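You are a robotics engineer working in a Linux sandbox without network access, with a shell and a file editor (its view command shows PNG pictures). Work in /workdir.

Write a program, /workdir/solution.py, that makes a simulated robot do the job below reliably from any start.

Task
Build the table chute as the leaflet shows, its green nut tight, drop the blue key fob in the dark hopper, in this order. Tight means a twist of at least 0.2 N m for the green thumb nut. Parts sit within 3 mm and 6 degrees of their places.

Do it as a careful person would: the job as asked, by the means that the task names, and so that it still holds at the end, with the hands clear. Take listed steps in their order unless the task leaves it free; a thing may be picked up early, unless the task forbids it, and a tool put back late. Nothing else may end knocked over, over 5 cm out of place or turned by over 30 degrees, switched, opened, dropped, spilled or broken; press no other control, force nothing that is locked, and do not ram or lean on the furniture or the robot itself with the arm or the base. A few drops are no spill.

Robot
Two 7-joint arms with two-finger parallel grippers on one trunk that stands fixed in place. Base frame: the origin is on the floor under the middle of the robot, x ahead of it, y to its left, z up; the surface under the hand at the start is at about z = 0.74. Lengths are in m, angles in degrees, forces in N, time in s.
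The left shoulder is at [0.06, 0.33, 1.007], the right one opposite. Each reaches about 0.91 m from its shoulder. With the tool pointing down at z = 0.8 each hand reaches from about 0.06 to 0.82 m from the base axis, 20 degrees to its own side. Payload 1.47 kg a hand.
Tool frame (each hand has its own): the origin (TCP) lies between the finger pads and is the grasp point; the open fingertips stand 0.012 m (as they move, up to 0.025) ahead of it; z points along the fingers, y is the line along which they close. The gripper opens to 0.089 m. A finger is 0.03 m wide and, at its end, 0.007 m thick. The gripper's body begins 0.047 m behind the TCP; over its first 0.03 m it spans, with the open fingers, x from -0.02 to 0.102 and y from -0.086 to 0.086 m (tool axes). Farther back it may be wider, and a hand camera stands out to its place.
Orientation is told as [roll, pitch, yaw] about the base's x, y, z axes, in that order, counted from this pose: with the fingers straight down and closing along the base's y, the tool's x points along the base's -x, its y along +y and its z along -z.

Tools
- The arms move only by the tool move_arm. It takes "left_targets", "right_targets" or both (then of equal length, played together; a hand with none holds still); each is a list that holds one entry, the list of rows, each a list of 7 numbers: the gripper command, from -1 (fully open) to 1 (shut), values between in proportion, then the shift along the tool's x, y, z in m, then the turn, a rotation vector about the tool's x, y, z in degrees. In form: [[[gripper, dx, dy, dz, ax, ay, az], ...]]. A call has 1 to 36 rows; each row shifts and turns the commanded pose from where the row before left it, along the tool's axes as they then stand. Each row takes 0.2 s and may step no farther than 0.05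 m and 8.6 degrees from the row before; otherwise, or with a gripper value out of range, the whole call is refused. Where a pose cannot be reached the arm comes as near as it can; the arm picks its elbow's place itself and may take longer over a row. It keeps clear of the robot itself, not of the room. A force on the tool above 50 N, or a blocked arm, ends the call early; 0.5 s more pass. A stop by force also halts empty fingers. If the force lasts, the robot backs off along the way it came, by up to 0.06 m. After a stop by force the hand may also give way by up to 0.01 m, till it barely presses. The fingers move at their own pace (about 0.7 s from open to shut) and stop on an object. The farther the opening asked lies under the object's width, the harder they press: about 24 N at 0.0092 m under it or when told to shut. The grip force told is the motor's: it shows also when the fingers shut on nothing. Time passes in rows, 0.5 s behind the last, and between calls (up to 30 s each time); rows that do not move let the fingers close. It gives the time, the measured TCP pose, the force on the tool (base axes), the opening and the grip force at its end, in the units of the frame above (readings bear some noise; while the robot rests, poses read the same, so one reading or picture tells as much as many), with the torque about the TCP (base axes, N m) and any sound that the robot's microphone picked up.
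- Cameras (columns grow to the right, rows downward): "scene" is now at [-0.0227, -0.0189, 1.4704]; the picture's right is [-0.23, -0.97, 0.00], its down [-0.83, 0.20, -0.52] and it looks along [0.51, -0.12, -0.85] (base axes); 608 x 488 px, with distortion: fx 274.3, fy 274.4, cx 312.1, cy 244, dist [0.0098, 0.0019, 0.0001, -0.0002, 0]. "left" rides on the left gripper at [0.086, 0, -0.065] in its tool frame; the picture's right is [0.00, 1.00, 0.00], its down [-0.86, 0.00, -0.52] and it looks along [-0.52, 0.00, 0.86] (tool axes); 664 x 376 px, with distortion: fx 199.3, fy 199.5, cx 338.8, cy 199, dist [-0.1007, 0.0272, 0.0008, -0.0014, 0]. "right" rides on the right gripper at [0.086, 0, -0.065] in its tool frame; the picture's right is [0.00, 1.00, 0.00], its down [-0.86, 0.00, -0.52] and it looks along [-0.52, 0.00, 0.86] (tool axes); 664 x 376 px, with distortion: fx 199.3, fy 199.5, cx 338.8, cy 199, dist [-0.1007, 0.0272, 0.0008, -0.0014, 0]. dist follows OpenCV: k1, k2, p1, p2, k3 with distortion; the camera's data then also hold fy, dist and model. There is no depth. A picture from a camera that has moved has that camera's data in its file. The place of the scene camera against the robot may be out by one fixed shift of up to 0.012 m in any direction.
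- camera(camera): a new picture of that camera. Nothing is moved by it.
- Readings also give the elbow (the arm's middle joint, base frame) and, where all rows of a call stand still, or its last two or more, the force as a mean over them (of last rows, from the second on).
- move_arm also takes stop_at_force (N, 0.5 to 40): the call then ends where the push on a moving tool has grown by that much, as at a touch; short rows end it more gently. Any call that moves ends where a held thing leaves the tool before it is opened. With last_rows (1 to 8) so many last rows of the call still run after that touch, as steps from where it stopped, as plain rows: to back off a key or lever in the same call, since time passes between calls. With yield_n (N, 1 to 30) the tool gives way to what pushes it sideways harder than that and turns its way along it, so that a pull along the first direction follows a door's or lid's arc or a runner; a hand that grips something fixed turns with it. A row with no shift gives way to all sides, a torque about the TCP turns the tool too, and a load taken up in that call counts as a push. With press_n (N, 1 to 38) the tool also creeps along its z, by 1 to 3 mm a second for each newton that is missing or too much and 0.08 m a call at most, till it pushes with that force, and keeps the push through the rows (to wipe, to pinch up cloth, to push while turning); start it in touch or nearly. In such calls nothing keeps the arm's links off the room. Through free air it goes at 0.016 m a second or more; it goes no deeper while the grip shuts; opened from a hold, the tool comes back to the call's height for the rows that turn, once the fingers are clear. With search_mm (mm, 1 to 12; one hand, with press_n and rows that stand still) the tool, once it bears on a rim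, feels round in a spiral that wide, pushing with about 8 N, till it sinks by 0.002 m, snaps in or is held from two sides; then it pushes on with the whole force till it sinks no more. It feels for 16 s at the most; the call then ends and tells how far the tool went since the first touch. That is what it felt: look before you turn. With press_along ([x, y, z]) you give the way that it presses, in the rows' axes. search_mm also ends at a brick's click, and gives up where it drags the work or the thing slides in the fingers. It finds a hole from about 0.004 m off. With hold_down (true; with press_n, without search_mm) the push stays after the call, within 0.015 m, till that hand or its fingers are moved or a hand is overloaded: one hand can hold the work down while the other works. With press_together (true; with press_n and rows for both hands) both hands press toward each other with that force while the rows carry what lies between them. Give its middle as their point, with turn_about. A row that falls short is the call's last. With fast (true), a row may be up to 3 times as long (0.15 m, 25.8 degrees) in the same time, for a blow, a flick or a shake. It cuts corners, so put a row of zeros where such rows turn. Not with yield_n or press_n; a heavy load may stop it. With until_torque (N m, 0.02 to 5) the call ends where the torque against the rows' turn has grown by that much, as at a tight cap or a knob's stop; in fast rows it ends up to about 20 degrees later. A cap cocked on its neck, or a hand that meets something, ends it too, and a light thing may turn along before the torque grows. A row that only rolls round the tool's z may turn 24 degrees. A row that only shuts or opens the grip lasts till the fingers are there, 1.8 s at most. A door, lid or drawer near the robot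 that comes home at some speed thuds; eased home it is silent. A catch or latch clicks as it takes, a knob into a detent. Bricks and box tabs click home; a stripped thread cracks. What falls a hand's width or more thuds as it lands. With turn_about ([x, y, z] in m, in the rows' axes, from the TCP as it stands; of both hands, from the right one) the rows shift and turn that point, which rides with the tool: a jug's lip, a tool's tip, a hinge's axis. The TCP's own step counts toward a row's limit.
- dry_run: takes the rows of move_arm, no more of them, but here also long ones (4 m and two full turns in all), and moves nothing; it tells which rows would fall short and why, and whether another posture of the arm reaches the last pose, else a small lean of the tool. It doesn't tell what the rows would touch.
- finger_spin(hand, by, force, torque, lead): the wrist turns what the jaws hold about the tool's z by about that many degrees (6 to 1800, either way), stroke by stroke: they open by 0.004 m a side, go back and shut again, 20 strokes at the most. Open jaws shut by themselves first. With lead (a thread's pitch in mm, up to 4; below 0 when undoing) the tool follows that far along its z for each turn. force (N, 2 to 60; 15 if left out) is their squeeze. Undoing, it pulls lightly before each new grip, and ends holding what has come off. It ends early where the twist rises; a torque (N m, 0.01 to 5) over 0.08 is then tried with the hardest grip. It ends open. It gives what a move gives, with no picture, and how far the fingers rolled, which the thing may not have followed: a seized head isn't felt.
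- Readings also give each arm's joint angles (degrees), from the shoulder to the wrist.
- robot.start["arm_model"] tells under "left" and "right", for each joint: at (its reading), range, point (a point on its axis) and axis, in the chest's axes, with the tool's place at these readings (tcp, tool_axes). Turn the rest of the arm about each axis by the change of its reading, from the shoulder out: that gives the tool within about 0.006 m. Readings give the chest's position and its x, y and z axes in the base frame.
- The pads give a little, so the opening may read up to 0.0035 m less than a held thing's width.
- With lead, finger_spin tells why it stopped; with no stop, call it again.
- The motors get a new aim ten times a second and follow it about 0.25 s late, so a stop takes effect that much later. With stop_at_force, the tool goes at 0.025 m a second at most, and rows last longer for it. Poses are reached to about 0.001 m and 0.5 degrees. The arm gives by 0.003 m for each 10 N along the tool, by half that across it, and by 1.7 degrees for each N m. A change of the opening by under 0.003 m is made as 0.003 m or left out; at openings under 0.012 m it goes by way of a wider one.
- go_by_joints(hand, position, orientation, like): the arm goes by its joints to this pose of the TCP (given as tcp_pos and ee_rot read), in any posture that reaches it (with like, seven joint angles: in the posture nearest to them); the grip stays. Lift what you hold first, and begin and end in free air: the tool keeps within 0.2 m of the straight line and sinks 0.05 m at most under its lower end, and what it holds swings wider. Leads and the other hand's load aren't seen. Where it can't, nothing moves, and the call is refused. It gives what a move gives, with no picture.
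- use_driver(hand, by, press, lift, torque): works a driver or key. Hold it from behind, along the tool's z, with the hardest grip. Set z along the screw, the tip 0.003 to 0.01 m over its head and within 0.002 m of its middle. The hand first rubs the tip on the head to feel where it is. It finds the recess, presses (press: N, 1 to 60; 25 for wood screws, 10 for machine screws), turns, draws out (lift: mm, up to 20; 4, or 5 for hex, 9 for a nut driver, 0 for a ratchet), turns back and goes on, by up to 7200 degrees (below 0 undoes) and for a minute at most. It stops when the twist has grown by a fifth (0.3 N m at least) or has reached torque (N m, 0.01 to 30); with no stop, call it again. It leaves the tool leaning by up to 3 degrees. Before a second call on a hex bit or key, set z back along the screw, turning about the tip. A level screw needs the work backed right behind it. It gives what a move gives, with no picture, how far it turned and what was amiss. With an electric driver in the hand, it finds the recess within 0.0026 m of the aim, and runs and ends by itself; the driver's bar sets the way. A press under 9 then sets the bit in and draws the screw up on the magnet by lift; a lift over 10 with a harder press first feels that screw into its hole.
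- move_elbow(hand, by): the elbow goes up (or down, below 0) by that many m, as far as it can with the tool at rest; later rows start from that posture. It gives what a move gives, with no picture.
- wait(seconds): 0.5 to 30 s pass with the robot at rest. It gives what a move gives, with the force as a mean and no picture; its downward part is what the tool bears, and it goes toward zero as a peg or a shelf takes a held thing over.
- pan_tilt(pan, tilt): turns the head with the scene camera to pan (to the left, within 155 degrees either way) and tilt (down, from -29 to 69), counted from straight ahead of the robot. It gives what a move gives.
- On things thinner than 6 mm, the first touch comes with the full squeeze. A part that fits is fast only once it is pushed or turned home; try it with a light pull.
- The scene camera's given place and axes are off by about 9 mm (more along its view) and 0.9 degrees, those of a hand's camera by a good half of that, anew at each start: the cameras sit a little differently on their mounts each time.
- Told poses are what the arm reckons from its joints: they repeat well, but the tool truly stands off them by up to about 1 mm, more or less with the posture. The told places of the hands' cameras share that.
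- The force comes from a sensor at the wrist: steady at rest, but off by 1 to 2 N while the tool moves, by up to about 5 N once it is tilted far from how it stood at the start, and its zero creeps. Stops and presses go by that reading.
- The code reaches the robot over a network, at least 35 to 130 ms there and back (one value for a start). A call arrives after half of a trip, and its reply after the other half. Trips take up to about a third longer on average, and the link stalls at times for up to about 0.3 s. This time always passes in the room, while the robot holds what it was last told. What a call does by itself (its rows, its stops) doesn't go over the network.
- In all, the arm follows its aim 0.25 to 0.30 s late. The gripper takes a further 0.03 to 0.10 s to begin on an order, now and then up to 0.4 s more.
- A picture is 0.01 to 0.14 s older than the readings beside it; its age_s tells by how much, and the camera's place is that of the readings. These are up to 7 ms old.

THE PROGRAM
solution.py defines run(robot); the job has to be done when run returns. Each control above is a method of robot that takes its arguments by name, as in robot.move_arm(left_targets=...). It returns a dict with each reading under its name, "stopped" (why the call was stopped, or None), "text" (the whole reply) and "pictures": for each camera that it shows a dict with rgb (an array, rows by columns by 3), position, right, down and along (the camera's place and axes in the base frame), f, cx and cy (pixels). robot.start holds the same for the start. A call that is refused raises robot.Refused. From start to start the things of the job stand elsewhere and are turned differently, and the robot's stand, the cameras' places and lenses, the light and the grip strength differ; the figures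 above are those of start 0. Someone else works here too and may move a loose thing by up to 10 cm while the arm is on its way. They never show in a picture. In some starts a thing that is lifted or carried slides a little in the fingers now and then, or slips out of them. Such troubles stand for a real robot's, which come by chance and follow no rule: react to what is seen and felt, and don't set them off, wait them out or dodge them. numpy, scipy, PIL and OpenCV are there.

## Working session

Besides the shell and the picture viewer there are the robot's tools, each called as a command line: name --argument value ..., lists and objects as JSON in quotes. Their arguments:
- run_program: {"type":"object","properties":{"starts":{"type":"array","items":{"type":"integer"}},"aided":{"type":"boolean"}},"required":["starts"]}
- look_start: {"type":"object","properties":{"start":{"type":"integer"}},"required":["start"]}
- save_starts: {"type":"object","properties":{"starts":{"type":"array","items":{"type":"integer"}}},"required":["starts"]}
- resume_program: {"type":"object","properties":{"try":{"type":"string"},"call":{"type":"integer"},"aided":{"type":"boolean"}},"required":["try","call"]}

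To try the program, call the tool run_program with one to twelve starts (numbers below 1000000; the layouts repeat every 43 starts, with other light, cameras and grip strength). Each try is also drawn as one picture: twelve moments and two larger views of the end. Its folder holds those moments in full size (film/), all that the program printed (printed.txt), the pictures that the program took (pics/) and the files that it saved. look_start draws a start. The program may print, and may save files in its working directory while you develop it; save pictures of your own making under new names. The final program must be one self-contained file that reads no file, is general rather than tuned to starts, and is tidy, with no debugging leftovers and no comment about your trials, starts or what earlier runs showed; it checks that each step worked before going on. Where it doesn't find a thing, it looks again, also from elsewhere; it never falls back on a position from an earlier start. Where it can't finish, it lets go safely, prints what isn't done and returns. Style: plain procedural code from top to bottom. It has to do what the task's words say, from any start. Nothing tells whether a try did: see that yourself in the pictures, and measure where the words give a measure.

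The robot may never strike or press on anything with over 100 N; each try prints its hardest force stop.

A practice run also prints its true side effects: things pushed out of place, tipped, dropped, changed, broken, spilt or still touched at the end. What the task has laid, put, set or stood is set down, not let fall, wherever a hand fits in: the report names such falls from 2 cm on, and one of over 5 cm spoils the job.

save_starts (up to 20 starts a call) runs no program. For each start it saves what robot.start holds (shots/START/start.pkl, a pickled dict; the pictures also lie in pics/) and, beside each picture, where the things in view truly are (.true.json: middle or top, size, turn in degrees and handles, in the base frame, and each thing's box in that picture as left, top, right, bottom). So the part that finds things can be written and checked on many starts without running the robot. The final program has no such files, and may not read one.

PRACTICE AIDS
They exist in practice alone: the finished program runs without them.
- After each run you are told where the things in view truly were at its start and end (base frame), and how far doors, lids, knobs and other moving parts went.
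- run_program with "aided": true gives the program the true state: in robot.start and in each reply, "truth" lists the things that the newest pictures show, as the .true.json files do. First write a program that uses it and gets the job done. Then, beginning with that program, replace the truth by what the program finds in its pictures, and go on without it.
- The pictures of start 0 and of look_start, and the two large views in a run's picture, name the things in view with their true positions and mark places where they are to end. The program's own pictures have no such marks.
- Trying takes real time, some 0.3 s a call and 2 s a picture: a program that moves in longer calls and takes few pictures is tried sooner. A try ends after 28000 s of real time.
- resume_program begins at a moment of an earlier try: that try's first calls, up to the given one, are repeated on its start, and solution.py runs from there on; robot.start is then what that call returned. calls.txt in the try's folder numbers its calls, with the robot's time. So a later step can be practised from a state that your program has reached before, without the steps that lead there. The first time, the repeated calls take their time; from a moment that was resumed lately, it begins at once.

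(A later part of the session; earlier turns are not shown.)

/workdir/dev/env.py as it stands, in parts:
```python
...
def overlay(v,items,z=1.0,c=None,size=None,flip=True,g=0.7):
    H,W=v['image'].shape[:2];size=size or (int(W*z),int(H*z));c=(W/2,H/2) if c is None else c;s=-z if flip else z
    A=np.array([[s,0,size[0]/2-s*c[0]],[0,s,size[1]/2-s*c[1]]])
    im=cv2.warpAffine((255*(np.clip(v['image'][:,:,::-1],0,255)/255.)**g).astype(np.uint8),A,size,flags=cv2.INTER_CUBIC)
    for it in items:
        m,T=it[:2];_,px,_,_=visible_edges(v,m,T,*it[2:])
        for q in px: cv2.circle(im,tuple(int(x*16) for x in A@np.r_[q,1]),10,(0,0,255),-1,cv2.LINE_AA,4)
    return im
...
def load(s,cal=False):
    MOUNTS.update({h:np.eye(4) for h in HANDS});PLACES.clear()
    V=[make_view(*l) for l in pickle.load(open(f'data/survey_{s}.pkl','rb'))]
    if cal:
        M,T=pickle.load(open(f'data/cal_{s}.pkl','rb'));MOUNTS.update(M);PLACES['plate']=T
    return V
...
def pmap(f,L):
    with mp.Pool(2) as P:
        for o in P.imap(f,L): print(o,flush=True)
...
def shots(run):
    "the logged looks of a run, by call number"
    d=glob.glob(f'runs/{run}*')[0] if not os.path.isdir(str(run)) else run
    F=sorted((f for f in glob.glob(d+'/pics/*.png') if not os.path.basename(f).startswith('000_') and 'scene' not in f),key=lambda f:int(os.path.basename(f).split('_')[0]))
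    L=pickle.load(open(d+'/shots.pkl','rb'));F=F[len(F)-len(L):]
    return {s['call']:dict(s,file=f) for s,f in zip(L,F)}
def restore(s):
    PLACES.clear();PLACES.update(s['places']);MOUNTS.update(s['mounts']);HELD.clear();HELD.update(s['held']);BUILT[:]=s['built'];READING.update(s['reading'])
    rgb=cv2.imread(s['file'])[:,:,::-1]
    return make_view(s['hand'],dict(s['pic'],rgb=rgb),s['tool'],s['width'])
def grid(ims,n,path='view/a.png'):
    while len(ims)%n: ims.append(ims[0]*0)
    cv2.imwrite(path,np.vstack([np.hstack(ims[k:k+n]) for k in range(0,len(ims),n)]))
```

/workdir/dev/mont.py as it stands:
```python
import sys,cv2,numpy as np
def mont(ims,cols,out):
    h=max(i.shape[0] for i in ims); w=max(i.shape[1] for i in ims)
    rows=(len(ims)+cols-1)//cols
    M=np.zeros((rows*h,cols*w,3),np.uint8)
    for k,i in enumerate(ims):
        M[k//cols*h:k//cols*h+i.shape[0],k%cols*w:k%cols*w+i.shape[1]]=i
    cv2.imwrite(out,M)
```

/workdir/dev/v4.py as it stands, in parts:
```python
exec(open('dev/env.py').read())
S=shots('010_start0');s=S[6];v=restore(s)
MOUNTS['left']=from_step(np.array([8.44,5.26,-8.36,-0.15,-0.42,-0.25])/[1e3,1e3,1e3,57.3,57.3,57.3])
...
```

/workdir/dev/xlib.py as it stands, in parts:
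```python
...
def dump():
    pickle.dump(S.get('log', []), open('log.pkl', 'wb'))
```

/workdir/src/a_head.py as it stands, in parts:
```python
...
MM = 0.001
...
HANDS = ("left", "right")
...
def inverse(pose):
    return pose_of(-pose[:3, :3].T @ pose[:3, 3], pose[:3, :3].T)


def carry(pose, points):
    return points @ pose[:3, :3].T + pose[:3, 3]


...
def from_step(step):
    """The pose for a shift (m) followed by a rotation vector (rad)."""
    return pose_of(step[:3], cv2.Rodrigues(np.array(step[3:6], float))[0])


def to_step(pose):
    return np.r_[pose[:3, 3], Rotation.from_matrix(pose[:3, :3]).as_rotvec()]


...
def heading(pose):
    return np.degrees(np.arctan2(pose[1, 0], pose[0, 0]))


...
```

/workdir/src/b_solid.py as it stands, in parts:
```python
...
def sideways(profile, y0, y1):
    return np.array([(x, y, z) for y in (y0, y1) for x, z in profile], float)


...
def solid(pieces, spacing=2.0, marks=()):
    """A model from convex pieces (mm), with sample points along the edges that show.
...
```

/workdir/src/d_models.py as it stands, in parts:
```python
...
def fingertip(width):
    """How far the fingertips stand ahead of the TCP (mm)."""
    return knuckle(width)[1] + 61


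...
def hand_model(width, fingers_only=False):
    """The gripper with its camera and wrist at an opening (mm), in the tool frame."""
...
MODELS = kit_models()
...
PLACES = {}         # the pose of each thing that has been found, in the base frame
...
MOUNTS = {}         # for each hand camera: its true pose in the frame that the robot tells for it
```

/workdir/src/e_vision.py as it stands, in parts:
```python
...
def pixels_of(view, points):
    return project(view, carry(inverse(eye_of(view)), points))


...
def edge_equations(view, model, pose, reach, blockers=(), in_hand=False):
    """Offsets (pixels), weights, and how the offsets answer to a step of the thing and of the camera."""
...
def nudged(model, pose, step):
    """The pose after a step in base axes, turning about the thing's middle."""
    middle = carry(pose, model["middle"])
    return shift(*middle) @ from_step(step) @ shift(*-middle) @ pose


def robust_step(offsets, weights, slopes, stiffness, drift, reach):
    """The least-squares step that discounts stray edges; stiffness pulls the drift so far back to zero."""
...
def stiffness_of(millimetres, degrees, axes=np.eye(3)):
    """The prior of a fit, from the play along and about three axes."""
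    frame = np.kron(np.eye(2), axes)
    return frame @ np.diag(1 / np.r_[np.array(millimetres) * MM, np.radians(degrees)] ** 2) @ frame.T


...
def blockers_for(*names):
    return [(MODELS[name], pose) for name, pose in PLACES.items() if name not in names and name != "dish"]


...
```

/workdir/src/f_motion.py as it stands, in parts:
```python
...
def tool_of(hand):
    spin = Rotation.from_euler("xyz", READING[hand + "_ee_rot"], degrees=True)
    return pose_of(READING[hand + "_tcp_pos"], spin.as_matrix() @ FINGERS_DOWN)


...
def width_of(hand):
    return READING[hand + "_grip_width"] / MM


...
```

run_program --starts '[2,5,6,8,10,15]'

```text
start 2: the program ran to its end; ended at 118 s after 59 calls; force stops 0; side effects: none; picture: runs/011_start2/film.png
truly, at the start (base frame, m): short pillar middle [0.713, 0.242, 0.773], turned 147.0 degrees; low slide section middle [0.455, 0.099, 0.774], turned -97.0 degrees; medium pillar middle [0.544, 0.244, 0.797], turned -97.0 degrees; medium slide section middle [0.364, 0.187, 0.777], turned -88.0 degrees; tall pillar middle [0.551, 0.304, 0.818], turned -97.0 degrees; high-walled slide section middle [0.317, -0.004, 0.781], turned 5.0 degrees; dark hopper middle [0.564, -0.415, 0.762], turned -108.0 degrees; green sign middle [0.317, -0.366, 0.763], turned -95.0 degrees; orange dish guard middle [0.408, -0.414, 0.745], turned 87.0 degrees; green thumb nut middle [0.544, -0.516, 0.747], turned 119.0 degrees; blue key fob middle [0.329, -0.224, 0.755], turned -95.0 degrees; dark hopper top [0.537, -0.406, 0.754], turned -108.0 degrees; print board middle [0.323, -0.298, 0.751], turned -95.0 degrees
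truly, at the end (base frame, m): short pillar middle [0.713, 0.242, 0.773], turned 147.0 degrees; low slide section middle [0.455, 0.099, 0.774], turned -97.0 degrees; medium pillar middle [0.544, 0.244, 0.797], turned -97.0 degrees; medium slide section middle [0.364, 0.187, 0.777], turned -88.0 degrees; tall pillar middle [0.551, 0.304, 0.818], turned -97.0 degrees; high-walled slide section middle [0.317, -0.004, 0.781], turned 5.0 degrees; dark hopper middle [0.564, -0.415, 0.762], turned -108.0 degrees; green sign middle [0.317, -0.366, 0.763], turned -95.0 degrees; orange dish guard middle [0.408, -0.414, 0.745], turned 87.0 degrees; green thumb nut middle [0.544, -0.516, 0.747], turned 119.0 degrees; blue key fob middle [0.329, -0.224, 0.755], turned -95.0 degrees; dark hopper top [0.537, -0.406, 0.754], turned -108.0 degrees; clear dish middle [0.49, -0.216, 0.772], turned -90.0 degrees; print board middle [0.323, -0.298, 0.751], turned -95.0 degrees; chute leaflet middle [0.78, -0.281, 0.873], turned -92.0 degrees
True

start 5: the program ran to its end; ended at 91 s after 40 calls; force stops 0; side effects: none; picture: runs/011_start5/film.png
truly, at the start (base frame, m): short pillar middle [0.694, 0.355, 0.773], turned 136.0 degrees; low slide section middle [0.554, 0.178, 0.774], turned -52.0 degrees; medium pillar middle [0.688, 0.186, 0.797], turned -110.0 degrees; medium slide section middle [0.512, 0.312, 0.777], turned -81.0 degrees; tall pillar middle [0.709, 0.243, 0.818], turned -110.0 degrees; high-walled slide section middle [0.425, 0.27, 0.781], turned 83.0 degrees; dark hopper middle [0.601, -0.375, 0.762], turned 141.0 degrees; green sign middle [0.388, -0.354, 0.763], turned -82.0 degrees; orange dish guard middle [0.478, -0.545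, 0.745], turned -111.0 degrees; green thumb nut middle [0.483, -0.392, 0.747], turned 153.0 degrees; blue key fob middle [0.367, -0.213, 0.755], turned -82.0 degrees; dark hopper top [0.619, -0.353, 0.754], turned 141.0 degrees; print board middle [0.378, -0.287, 0.751], turned -82.0 degrees; clear dish middle [0.406, 0.005, 0.769], turned 67.0 degrees
truly, at the end (base frame, m): short pillar middle [0.694, 0.355, 0.773], turned 136.0 degrees; low slide section middle [0.554, 0.178, 0.774], turned -52.0 degrees; medium pillar middle [0.688, 0.186, 0.797], turned -110.0 degrees; medium slide section middle [0.512, 0.312, 0.777], turned -81.0 degrees; tall pillar middle [0.709, 0.243, 0.818], turned -110.0 degrees; high-walled slide section middle [0.425, 0.27, 0.781], turned 83.0 degrees; dark hopper middle [0.601, -0.375, 0.762], turned 141.0 degrees; green sign middle [0.388, -0.354, 0.763], turned -82.0 degrees; orange dish guard middle [0.478, -0.545, 0.745], turned -111.0 degrees; green thumb nut middle [0.483, -0.392, 0.747], turned 153.0 degrees; blue key fob middle [0.367, -0.213, 0.755], turned -82.0 degrees; dark hopper top [0.619, -0.353, 0.754], turned 141.0 degrees; clear dish middle [0.406, 0.005, 0.769], turned 67.0 degrees; print board middle [0.378, -0.287, 0.751], turned -82.0 degrees; pillar board middle [0.688, 0.186, 0.751], turned -110.0 degrees; chute leaflet middle [0.81, -0.275, 0.873], turned -89.0 degrees

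start 6: the program ran to its end; ended at 90 s after 40 calls; force stops 0; side effects: none; picture: runs/011_start6/film.png
truly, at the start (base frame, m): short pillar middle [0.632, -0.009, 0.773], turned -81.0 degrees; low slide section middle [0.557, 0.115, 0.774], turned -115.0 degrees; medium pillar middle [0.703, 0.083, 0.797], turned -90.0 degrees; medium slide section middle [0.426, 0.239, 0.777], turned -110.0 degrees; tall pillar middle [0.703, 0.143, 0.818], turned -90.0 degrees; high-walled slide section middle [0.336, 0.018, 0.781], turned -159.0 degrees; dark hopper middle [0.472, -0.443, 0.762], turned -42.0 degrees; green sign middle [0.326, -0.468, 0.763], turned -85.0 degrees; orange dish guard middle [0.338, -0.125, 0.745], turned -20.0 degrees; green thumb nut middle [0.531, -0.562, 0.747], turned 107.0 degrees; blue key fob middle [0.314, -0.326, 0.755], turned -85.0 degrees; dark hopper top [0.453, -0.464, 0.754], turned -42.0 degrees; clear dish middle [0.49, -0.266, 0.772], turned -90.0 degrees; print board middle [0.32, -0.401, 0.751], turned -85.0 degrees
truly, at the end (base frame, m): short pillar middle [0.632, -0.009, 0.773], turned -81.0 degrees; low slide section middle [0.557, 0.115, 0.774], turned -115.0 degrees; medium pillar middle [0.703, 0.083, 0.797], turned -90.0 degrees; medium slide section middle [0.426, 0.239, 0.777], turned -110.0 degrees; tall pillar middle [0.703, 0.143, 0.818], turned -90.0 degrees; high-walled slide section middle [0.336, 0.018, 0.781], turned -159.0 degrees; dark hopper middle [0.472, -0.443, 0.762], turned -42.0 degrees; green sign middle [0.326, -0.468, 0.763], turned -85.0 degrees; orange dish guard middle [0.338, -0.125, 0.745], turned -20.0 degrees; green thumb nut middle [0.531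, -0.562, 0.747], turned 107.0 degrees; blue key fob middle [0.314, -0.326, 0.755], turned -85.0 degrees; dark hopper top [0.453, -0.464, 0.754], turned -42.0 degrees; clear dish middle [0.49, -0.266, 0.772], turned -90.0 degrees; print board middle [0.32, -0.401, 0.751], turned -85.0 degrees; chute leaflet middle [0.751, -0.276, 0.873], turned -102.0 degrees; pillar board middle [0.703, 0.083, 0.751], turned -90.0 degrees

start 8: the program ran to its end; ended at 93 s after 40 calls; force stops 0; side effects: none; picture: runs/011_start8/film.png
truly, at the start (base frame, m): short pillar middle [0.649, 0.04, 0.773], turned 153.0 degrees; low slide section middle [0.453, 0.25, 0.774], turned -107.0 degrees; medium pillar middle [0.591, 0.362, 0.797], turned -101.0 degrees; medium slide section middle [0.355, 0.246, 0.777], turned -64.0 degrees; tall pillar middle [0.602, 0.421, 0.818], turned -101.0 degrees; high-walled slide section middle [0.342, 0.027, 0.781], turned -126.0 degrees; dark hopper middle [0.486, -0.416, 0.762], turned 161.0 degrees; green sign middle [0.334, -0.366, 0.763], turned -84.0 degrees; orange dish guard middle [0.572, -0.24, 0.749], turned -172.0 degrees; green thumb nut middle [0.645, -0.235, 0.747], turned 146.0 degrees; blue key fob middle [0.32, -0.224, 0.755], turned -84.0 degrees; dark hopper top [0.495, -0.389, 0.754], turned 161.0 degrees; clear dish middle [0.49, -0.116, 0.772], turned -90.0 degrees; print board middle [0.328, -0.298, 0.751], turned -84.0 degrees
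truly, at the end (base frame, m): short pillar middle [0.649, 0.04, 0.773], turned 153.0 degrees; low slide section middle [0.453, 0.25, 0.774], turned -107.0 degrees; medium pillar middle [0.591, 0.362, 0.797], turned -101.0 degrees; medium slide section middle [0.355, 0.246, 0.777], turned -64.0 degrees; tall pillar middle [0.602, 0.421, 0.818], turned -101.0 degrees; high-walled slide section middle [0.342, 0.027, 0.781], turned -126.0 degrees; dark hopper middle [0.486, -0.416, 0.762], turned 161.0 degrees; green sign middle [0.334, -0.366, 0.763], turned -84.0 degrees; orange dish guard middle [0.572, -0.24, 0.749], turned -172.0 degrees; green thumb nut middle [0.645, -0.235, 0.747], turned 146.0 degrees; blue key fob middle [0.32, -0.224, 0.755], turned -84.0 degrees; dark hopper top [0.495, -0.389, 0.754], turned 161.0 degrees; clear dish middle [0.49, -0.116, 0.772], turned -90.0 degrees; print board middle [0.328, -0.298, 0.751], turned -84.0 degrees; chute leaflet middle [0.795, -0.12, 0.873], turned -88.0 degrees; pillar board middle [0.591, 0.362, 0.751], turned -101.0 degrees

start 10: the program ran to its end; ended at 91 s after 40 calls; force stops 0; side effects: none; picture: runs/011_start10/film.png
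truly, at the start (base frame, m): short pillar middle [0.703, 0.349, 0.773], turned -112.0 degrees; low slide section middle [0.389, 0.186, 0.774], turned -100.0 degrees; medium pillar middle [0.506, 0.31, 0.797], turned -95.0 degrees; medium slide section middle [0.349, 0.379, 0.777], turned -93.0 degrees; tall pillar middle [0.511, 0.37, 0.818], turned -95.0 degrees; high-walled slide section middle [0.313, 0.083, 0.781], turned -168.0 degrees; dark hopper middle [0.534, -0.304, 0.762], turned -128.0 degrees; green sign middle [0.29, -0.307, 0.763], turned -94.0 degrees; orange dish guard middle [0.347, -0.261, 0.748], turned -11.0 degrees; green thumb nut middle [0.318, -0.422, 0.747], turned -60.0 degrees; blue key fob middle [0.299, -0.164, 0.755], turned -94.0 degrees; dark hopper top [0.511, -0.287, 0.754], turned -128.0 degrees; clear dish middle [0.44, -0.115, 0.772], turned -92.0 degrees; print board middle [0.294, -0.239, 0.751], turned -94.0 degrees
truly, at the end (base frame, m): low slide section middle [0.389, 0.186, 0.774], turned -100.0 degrees; medium pillar middle [0.506, 0.31, 0.797], turned -95.0 degrees; medium slide section middle [0.349, 0.379, 0.777], turned -93.0 degrees; tall pillar middle [0.511, 0.37, 0.818], turned -95.0 degrees; high-walled slide section middle [0.313, 0.083, 0.781], turned -168.0 degrees; dark hopper middle [0.534, -0.304, 0.762], turned -128.0 degrees; green sign middle [0.29, -0.307, 0.763], turned -94.0 degrees; orange dish guard middle [0.347, -0.261, 0.748], turned -11.0 degrees; green thumb nut middle [0.318, -0.422, 0.747], turned -60.0 degrees; blue key fob middle [0.299, -0.164, 0.755], turned -94.0 degrees; dark hopper top [0.511, -0.287, 0.754], turned -128.0 degrees; clear dish middle [0.44, -0.115, 0.772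], turned -92.0 degrees; print board middle [0.294, -0.239, 0.751], turned -94.0 degrees; chute leaflet middle [0.758, -0.172, 0.873], turned -94.0 degrees; pillar board middle [0.506, 0.31, 0.751], turned -95.0 degrees

start 15: the program ran to its end; ended at 86 s after 40 calls; force stops 0; side effects: none; picture: runs/011_start15/film.png
truly, at the start (base frame, m): short pillar middle [0.511, -0.079, 0.781], turned 168.0 degrees; low slide section middle [0.516, 0.137, 0.774], turned -93.0 degrees; medium pillar middle [0.614, 0.147, 0.797], turned -81.0 degrees; medium slide section middle [0.443, 0.245, 0.777], turned -80.0 degrees; tall pillar middle [0.604, 0.206, 0.818], turned -81.0 degrees; high-walled slide section middle [0.422, 0.098, 0.781], turned 66.0 degrees; dark hopper middle [0.546, -0.445, 0.762], turned 101.0 degrees; green sign middle [0.384, -0.445, 0.763], turned -90.0 degrees; orange dish guard middle [0.457, -0.571, 0.745], turned -33.0 degrees; green thumb nut middle [0.637, -0.54, 0.747], turned -145.0 degrees; blue key fob middle [0.385, -0.302, 0.755], turned -90.0 degrees; dark hopper top [0.574, -0.439, 0.754], turned 101.0 degrees; print board middle [0.385, -0.377, 0.751], turned -90.0 degrees; clear dish middle [0.395, -0.126, 0.769], turned -6.0 degrees
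truly, at the end (base frame, m): short pillar middle [0.511, -0.079, 0.781], turned 168.0 degrees; low slide section middle [0.516, 0.137, 0.774], turned -93.0 degrees; medium pillar middle [0.614, 0.147, 0.797], turned -81.0 degrees; medium slide section middle [0.443, 0.245, 0.777], turned -80.0 degrees; tall pillar middle [0.604, 0.206, 0.818], turned -81.0 degrees; high-walled slide section middle [0.422, 0.098, 0.781], turned 66.0 degrees; dark hopper middle [0.546, -0.445, 0.762], turned 101.0 degrees; green sign middle [0.384, -0.445, 0.763], turned -90.0 degrees; orange dish guard middle [0.457, -0.571, 0.745], turned -33.0 degrees; green thumb nut middle [0.637, -0.54, 0.747], turned -145.0 degrees; blue key fob middle [0.385, -0.302, 0.755], turned -90.0 degrees; dark hopper top [0.574, -0.439, 0.754], turned 101.0 degrees; clear dish middle [0.395, -0.126, 0.769], turned -6.0 degrees; print board middle [0.385, -0.377, 0.751], turned -90.0 degrees; chute leaflet middle [0.83, -0.204, 0.873], turned -93.0 degrees; pillar board middle [0.614, 0.147, 0.751], turned -81.0 degrees
```

View /workdir/view/l015.png

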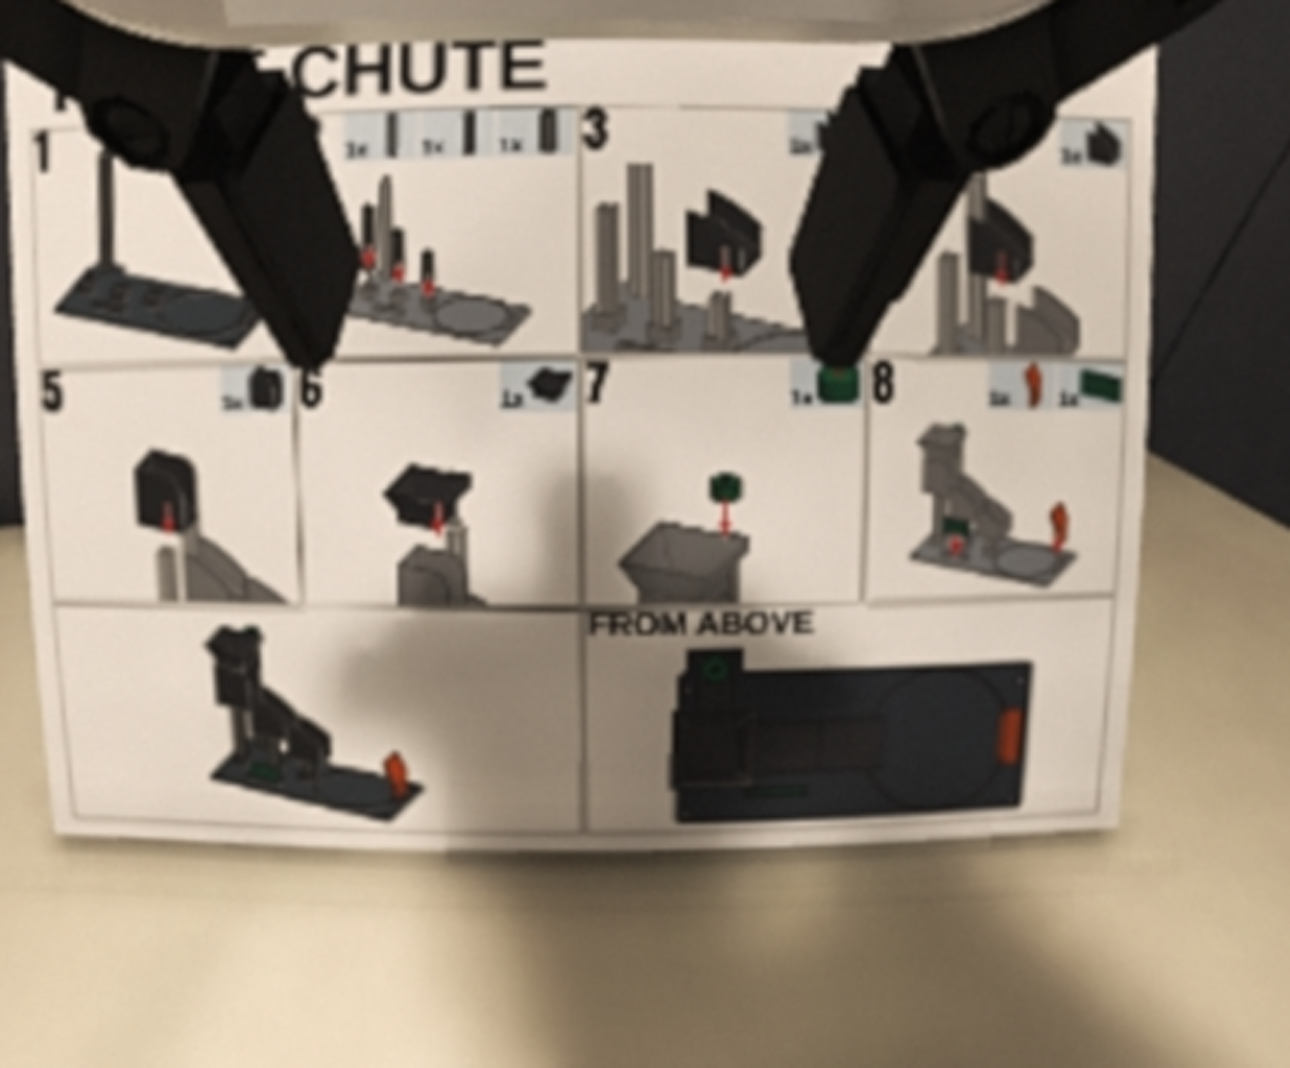

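```bash
cd /workdir && grep -h "find_everything" runs/011*/dev.txt | cut -c1-150; grep -c REFUSED runs/011*/dev.txt; cat > dev/c2.py <<'E'
exec(open('dev/env.py').read())
def ba(run):
    S=shots(run);L=[s for s in S.values() if s['tool'][2,2]<-0.75 or s['held']];V=[restore(s) for s in L]
    P=PLACES['plate'];M=dict(MOUNTS);M0=dict(M)
    stiff=np.zeros((18,18))
    for k in (0,6): stiff[k:k+6,k:k+6]=stiffness_of((6,6,6),(.5,.5,.5))
    stiff[12:,12:]=stiffness_of((20,20,0.5),(0.005,0.005,20))
    drift=np.r_[to_step(MOUNTS['left']),to_step(MOUNTS['right']),np.zeros(6)]
    last=L[-1]['places']
    for reach in (4,3,3,2,2):
        parts=[]
        for s,v in zip(L,V):
            PLACES.clear();PLACES.update(s['places'] if len(s['places'])>2 else [x for x in L if len(x['places'])>2][0]['places']);MOUNTS.update(M)
            b=blockers_for('plate')+([(MODELS[s['held']['name']],v['tool']@inverse(s['held']['hold']))] if s['held'] else [])
            o,w,t,c=edge_equations(v,MODELS['plate'],P,reach,b)
            A=np.zeros((len(o),18));f=6*HANDS.index(v['hand']);A[:,f:f+6]=c;A[:,12:]=t;parts.append((o,w,A))
        step=robust_step(*(np.concatenate(c) for c in zip(*parts)),stiff,drift,reach);drift+=step
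        for k,h in enumerate(HANDS): M[h]=M[h]@from_step(step[6*k:6*k+6])
        P=nudged(MODELS['plate'],P,step[12:])
    pickle.dump((M,P),open('data/ba_%s.pkl'%run,'wb'))
    f=lambda m:(to_step(m)*[1e3,1e3,1e3,57.3,57.3,57.3]).round(1)
    return '%s %s %.2f '%(run,(P[:3,3]*1000).round(1),heading(P))+' '.join('%s d%s'%(f(M[h]),f(inverse(M0[h])@M[h])[:3]) for h in HANDS)
pmap(ba,[os.path.basename(d) for d in sorted(glob.glob('runs/011*'))]+['010_start0','010_start1','010_start2','010_start3'])
E
python3 dev/c2.py
```

```text
  20   30.9  = find_everything None plate [ 440.5 -116.4] 0.22 missing [] cpu31
  20   27.4  = find_everything None plate [ 539.9 -264.4] -0.17 missing ['short pillar'] cpu41
  20   28.7  = find_everything None plate [ 488.6 -214.8] -0.22 missing [] cpu34
  20   30.0  = find_everything None plate [ 538.7 -166.6] -0.09 missing [] cpu33
  20   28.9  = find_everything None plate [ 490.  -266.1] -0.08 missing [] cpu32
  20   31.2  = find_everything None plate [ 489.2 -114.9] -0.03 missing [] cpu34
runs/011_start10/dev.txt:0
runs/011_start15/dev.txt:0
runs/011_start2/dev.txt:0
runs/011_start5/dev.txt:0
runs/011_start6/dev.txt:0
runs/011_start8/dev.txt:0
011_start10 [ 439.5 -116.4  740. ] 0.06 [-2.1  3.  -2.1 -0.5 -0.   0.1] d[-0.3 -1.3  0.5] [-1.1  1.2 -4.2 -0.1  0.3 -0.6] d[-1.5 -0.9  1.1]
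011_start15 [ 540.4 -264.2  740.1] -0.14 [-2.  -5.3  4.3 -0.1 -0.6  0.5] d[-1.3 -1.9  1.7] [-2.1  2.5  4.7  0.3  0.1  0.4] d[-1.9 -0.8 -0.1]
011_start2 [ 489.3 -215.1  740. ] -0.13 [-5.4 -1.2 -5.1  0.1  0.2 -0.3] d[-2.7 -2.1  3.8] [-1.1  1.2 -7.2 -0.  -0.1  0.4] d[-0.3 -0.1  2.2]
011_start5 [ 539.4 -166.5  740. ] -0.08 [-1.7  1.9 -3.9  0.   0.1  0.9] d[-1.1 -1.3  3. ] [-1.5  2.3  0.4  0.2  0.1 -0. ] d[ 0.6 -2.   1.3]
011_start6 [ 490.2 -266.1  740. ] -0.06 [-0.6 -1.2 -3.8 -0.3  0.7  0.6] d[-0.9 -1.4  1.7] [ 4.3  3.4 -4.8 -0.1  0.1 -0.5] d[-0.9 -1.   1.3]
011_start8 [ 489.5 -114.8  739.9] 0.01 [-1.3 -1.5 -4.6 -0.7 -0.3  0.3] d[-1.1 -0.7  3.3] [-0.3  0.  -2.6 -0.4  0.1 -0.1] d[-0.4 -0.9  1. ]
010_start0 [ 441.1 -265.8  740.4] 0.14 [ 8.4  5.2 -8.2 -0.1 -0.4 -0.2] d[-0.6 -1.  -0. ] [ 1.5 -2.5 13.8 -0.2  0.4 -0.1] d[-1.6 -0.5  0.4]
010_start1 [489.5 -66.2 740. ] -0.01 [-2.1  1.3 -0.   0.1  0.3 -0.1] d[-1.6  0.2  1.8] [-0.6 -3.   2.2  0.1 -0.   0.5] d[-0.1 -0.6  0.6]
010_start2 [ 489.3 -214.9  740.1] -0.12 [-6.3 -0.6 -5.2  0.2  0.3 -0.1] d[-3.8 -0.1  2.7] [-0.3 -0.2 -9.1 -0.3 -0.2  0.4] d[ 0.6 -1.7 -0.2]
010_start3 [490.  -66.7 740.4] -0.03 [ 0.7  2.7  4.4 -0.5  0.2  0.2] d[0.8 0.7 0.5] [ 3.  -3.9  5.8 -0.1 -0.2  0.3] d[ 0.6 -1.2 -1.2]
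```

```bash
cd /workdir && cat > dev/c3.py <<'E'
exec(open('dev/env.py').read())
def pads(a,tip,y,c,t=7):
    o=[(-a,-30),(a,-30),(a,tip-c),(a-c,tip),(c-a,tip),(-a,tip-c)]
    m=solid([sideways(o,y,y+t),sideways(o,-y-t,-y)],0.8)
    keep=(m['points'][:,2]>(tip-28)*MM)&((m['points'][:,0]<0)|(m['points'][:,2]>(tip-8)*MM))
    m.update({k:m[k][keep] for k in ('points','along','left','right')},sharp=np.zeros(keep.sum(),bool))
    return m
D=[]
for f in sorted(glob.glob('data/ba_*')):
    run=f[8:-4];M,P=pickle.load(open(f,'rb'))
    for s in shots(run).values():
        if s['width']>88 and s['call']<45: D.append((restore(s),M))
print(len(D),{round(v['width'],1) for v,_ in D})
def res(p):
    m=pads(*p);O=[];
    for v,M in D:
        MOUNTS.update(M);o,w,_,_=edge_equations(v,m,v['tool'],3,(),True);O.append(np.sum(np.maximum(w,0)*np.exp(-.5*(o/1.0)**2))/len(o))
    return -np.mean(O)
from scipy.optimize import minimize
x0=np.array([15,12.,44.4,2,7])
r=minimize(res,x0,method='Nelder-Mead',options=dict(maxfev=150,xatol=.05,fatol=1e-4,initial_simplex=np.vstack([x0,x0+np.eye(5)*.8])))
print(r.x,r.fun,res(x0),fingertip(88.8))
m=pads(*r.x);ims=[]
for v,M in D[::41][:3]:
    MOUNTS.update(M);ims.append(overlay(v,[(m,v['tool'],(),True)],4,(338,255),(1000,330),False,.5))
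S=shots('011_start2');M,P=pickle.load(open('data/ba_011_start2.pkl','rb'));side=[]
for s in [s for s in S.values() if s['tool'][2,2]>-0.75][:8]:
    v=restore(s);MOUNTS.update(M);T=tool_of('right');c=pixels_of(v,carry(T,np.array([0.0,0,-.1])))
    print(s['call'],heading(T),c)
    side.append(overlay(v,[(hand_model(width_of('right')),T,(),True)],1.9,c,(500,600),True,.6))
grid(ims,1,'view/b.png');grid(side,4)
E
python3 dev/c3.py
```

```text
128 {88.8, 88.7}
[15.572 11.145 45.08   1.958  6.59 ] -0.4222331087121452 -0.32286616684814695 12.19322985944413
47 -179.9 [ 1694.295 -3387.938]
49 -179.9 [ 1718.501 -3399.954]
52 0.10000000000000081 [ 1766.896 -3376.08 ]
54 0.10000000000000081 [ 1767.082 -3350.592]
57 90.00000000000001 [ 1746.501 -3445.358]
59 90.00000000000001 [ 1772.874 -3444.593]
```

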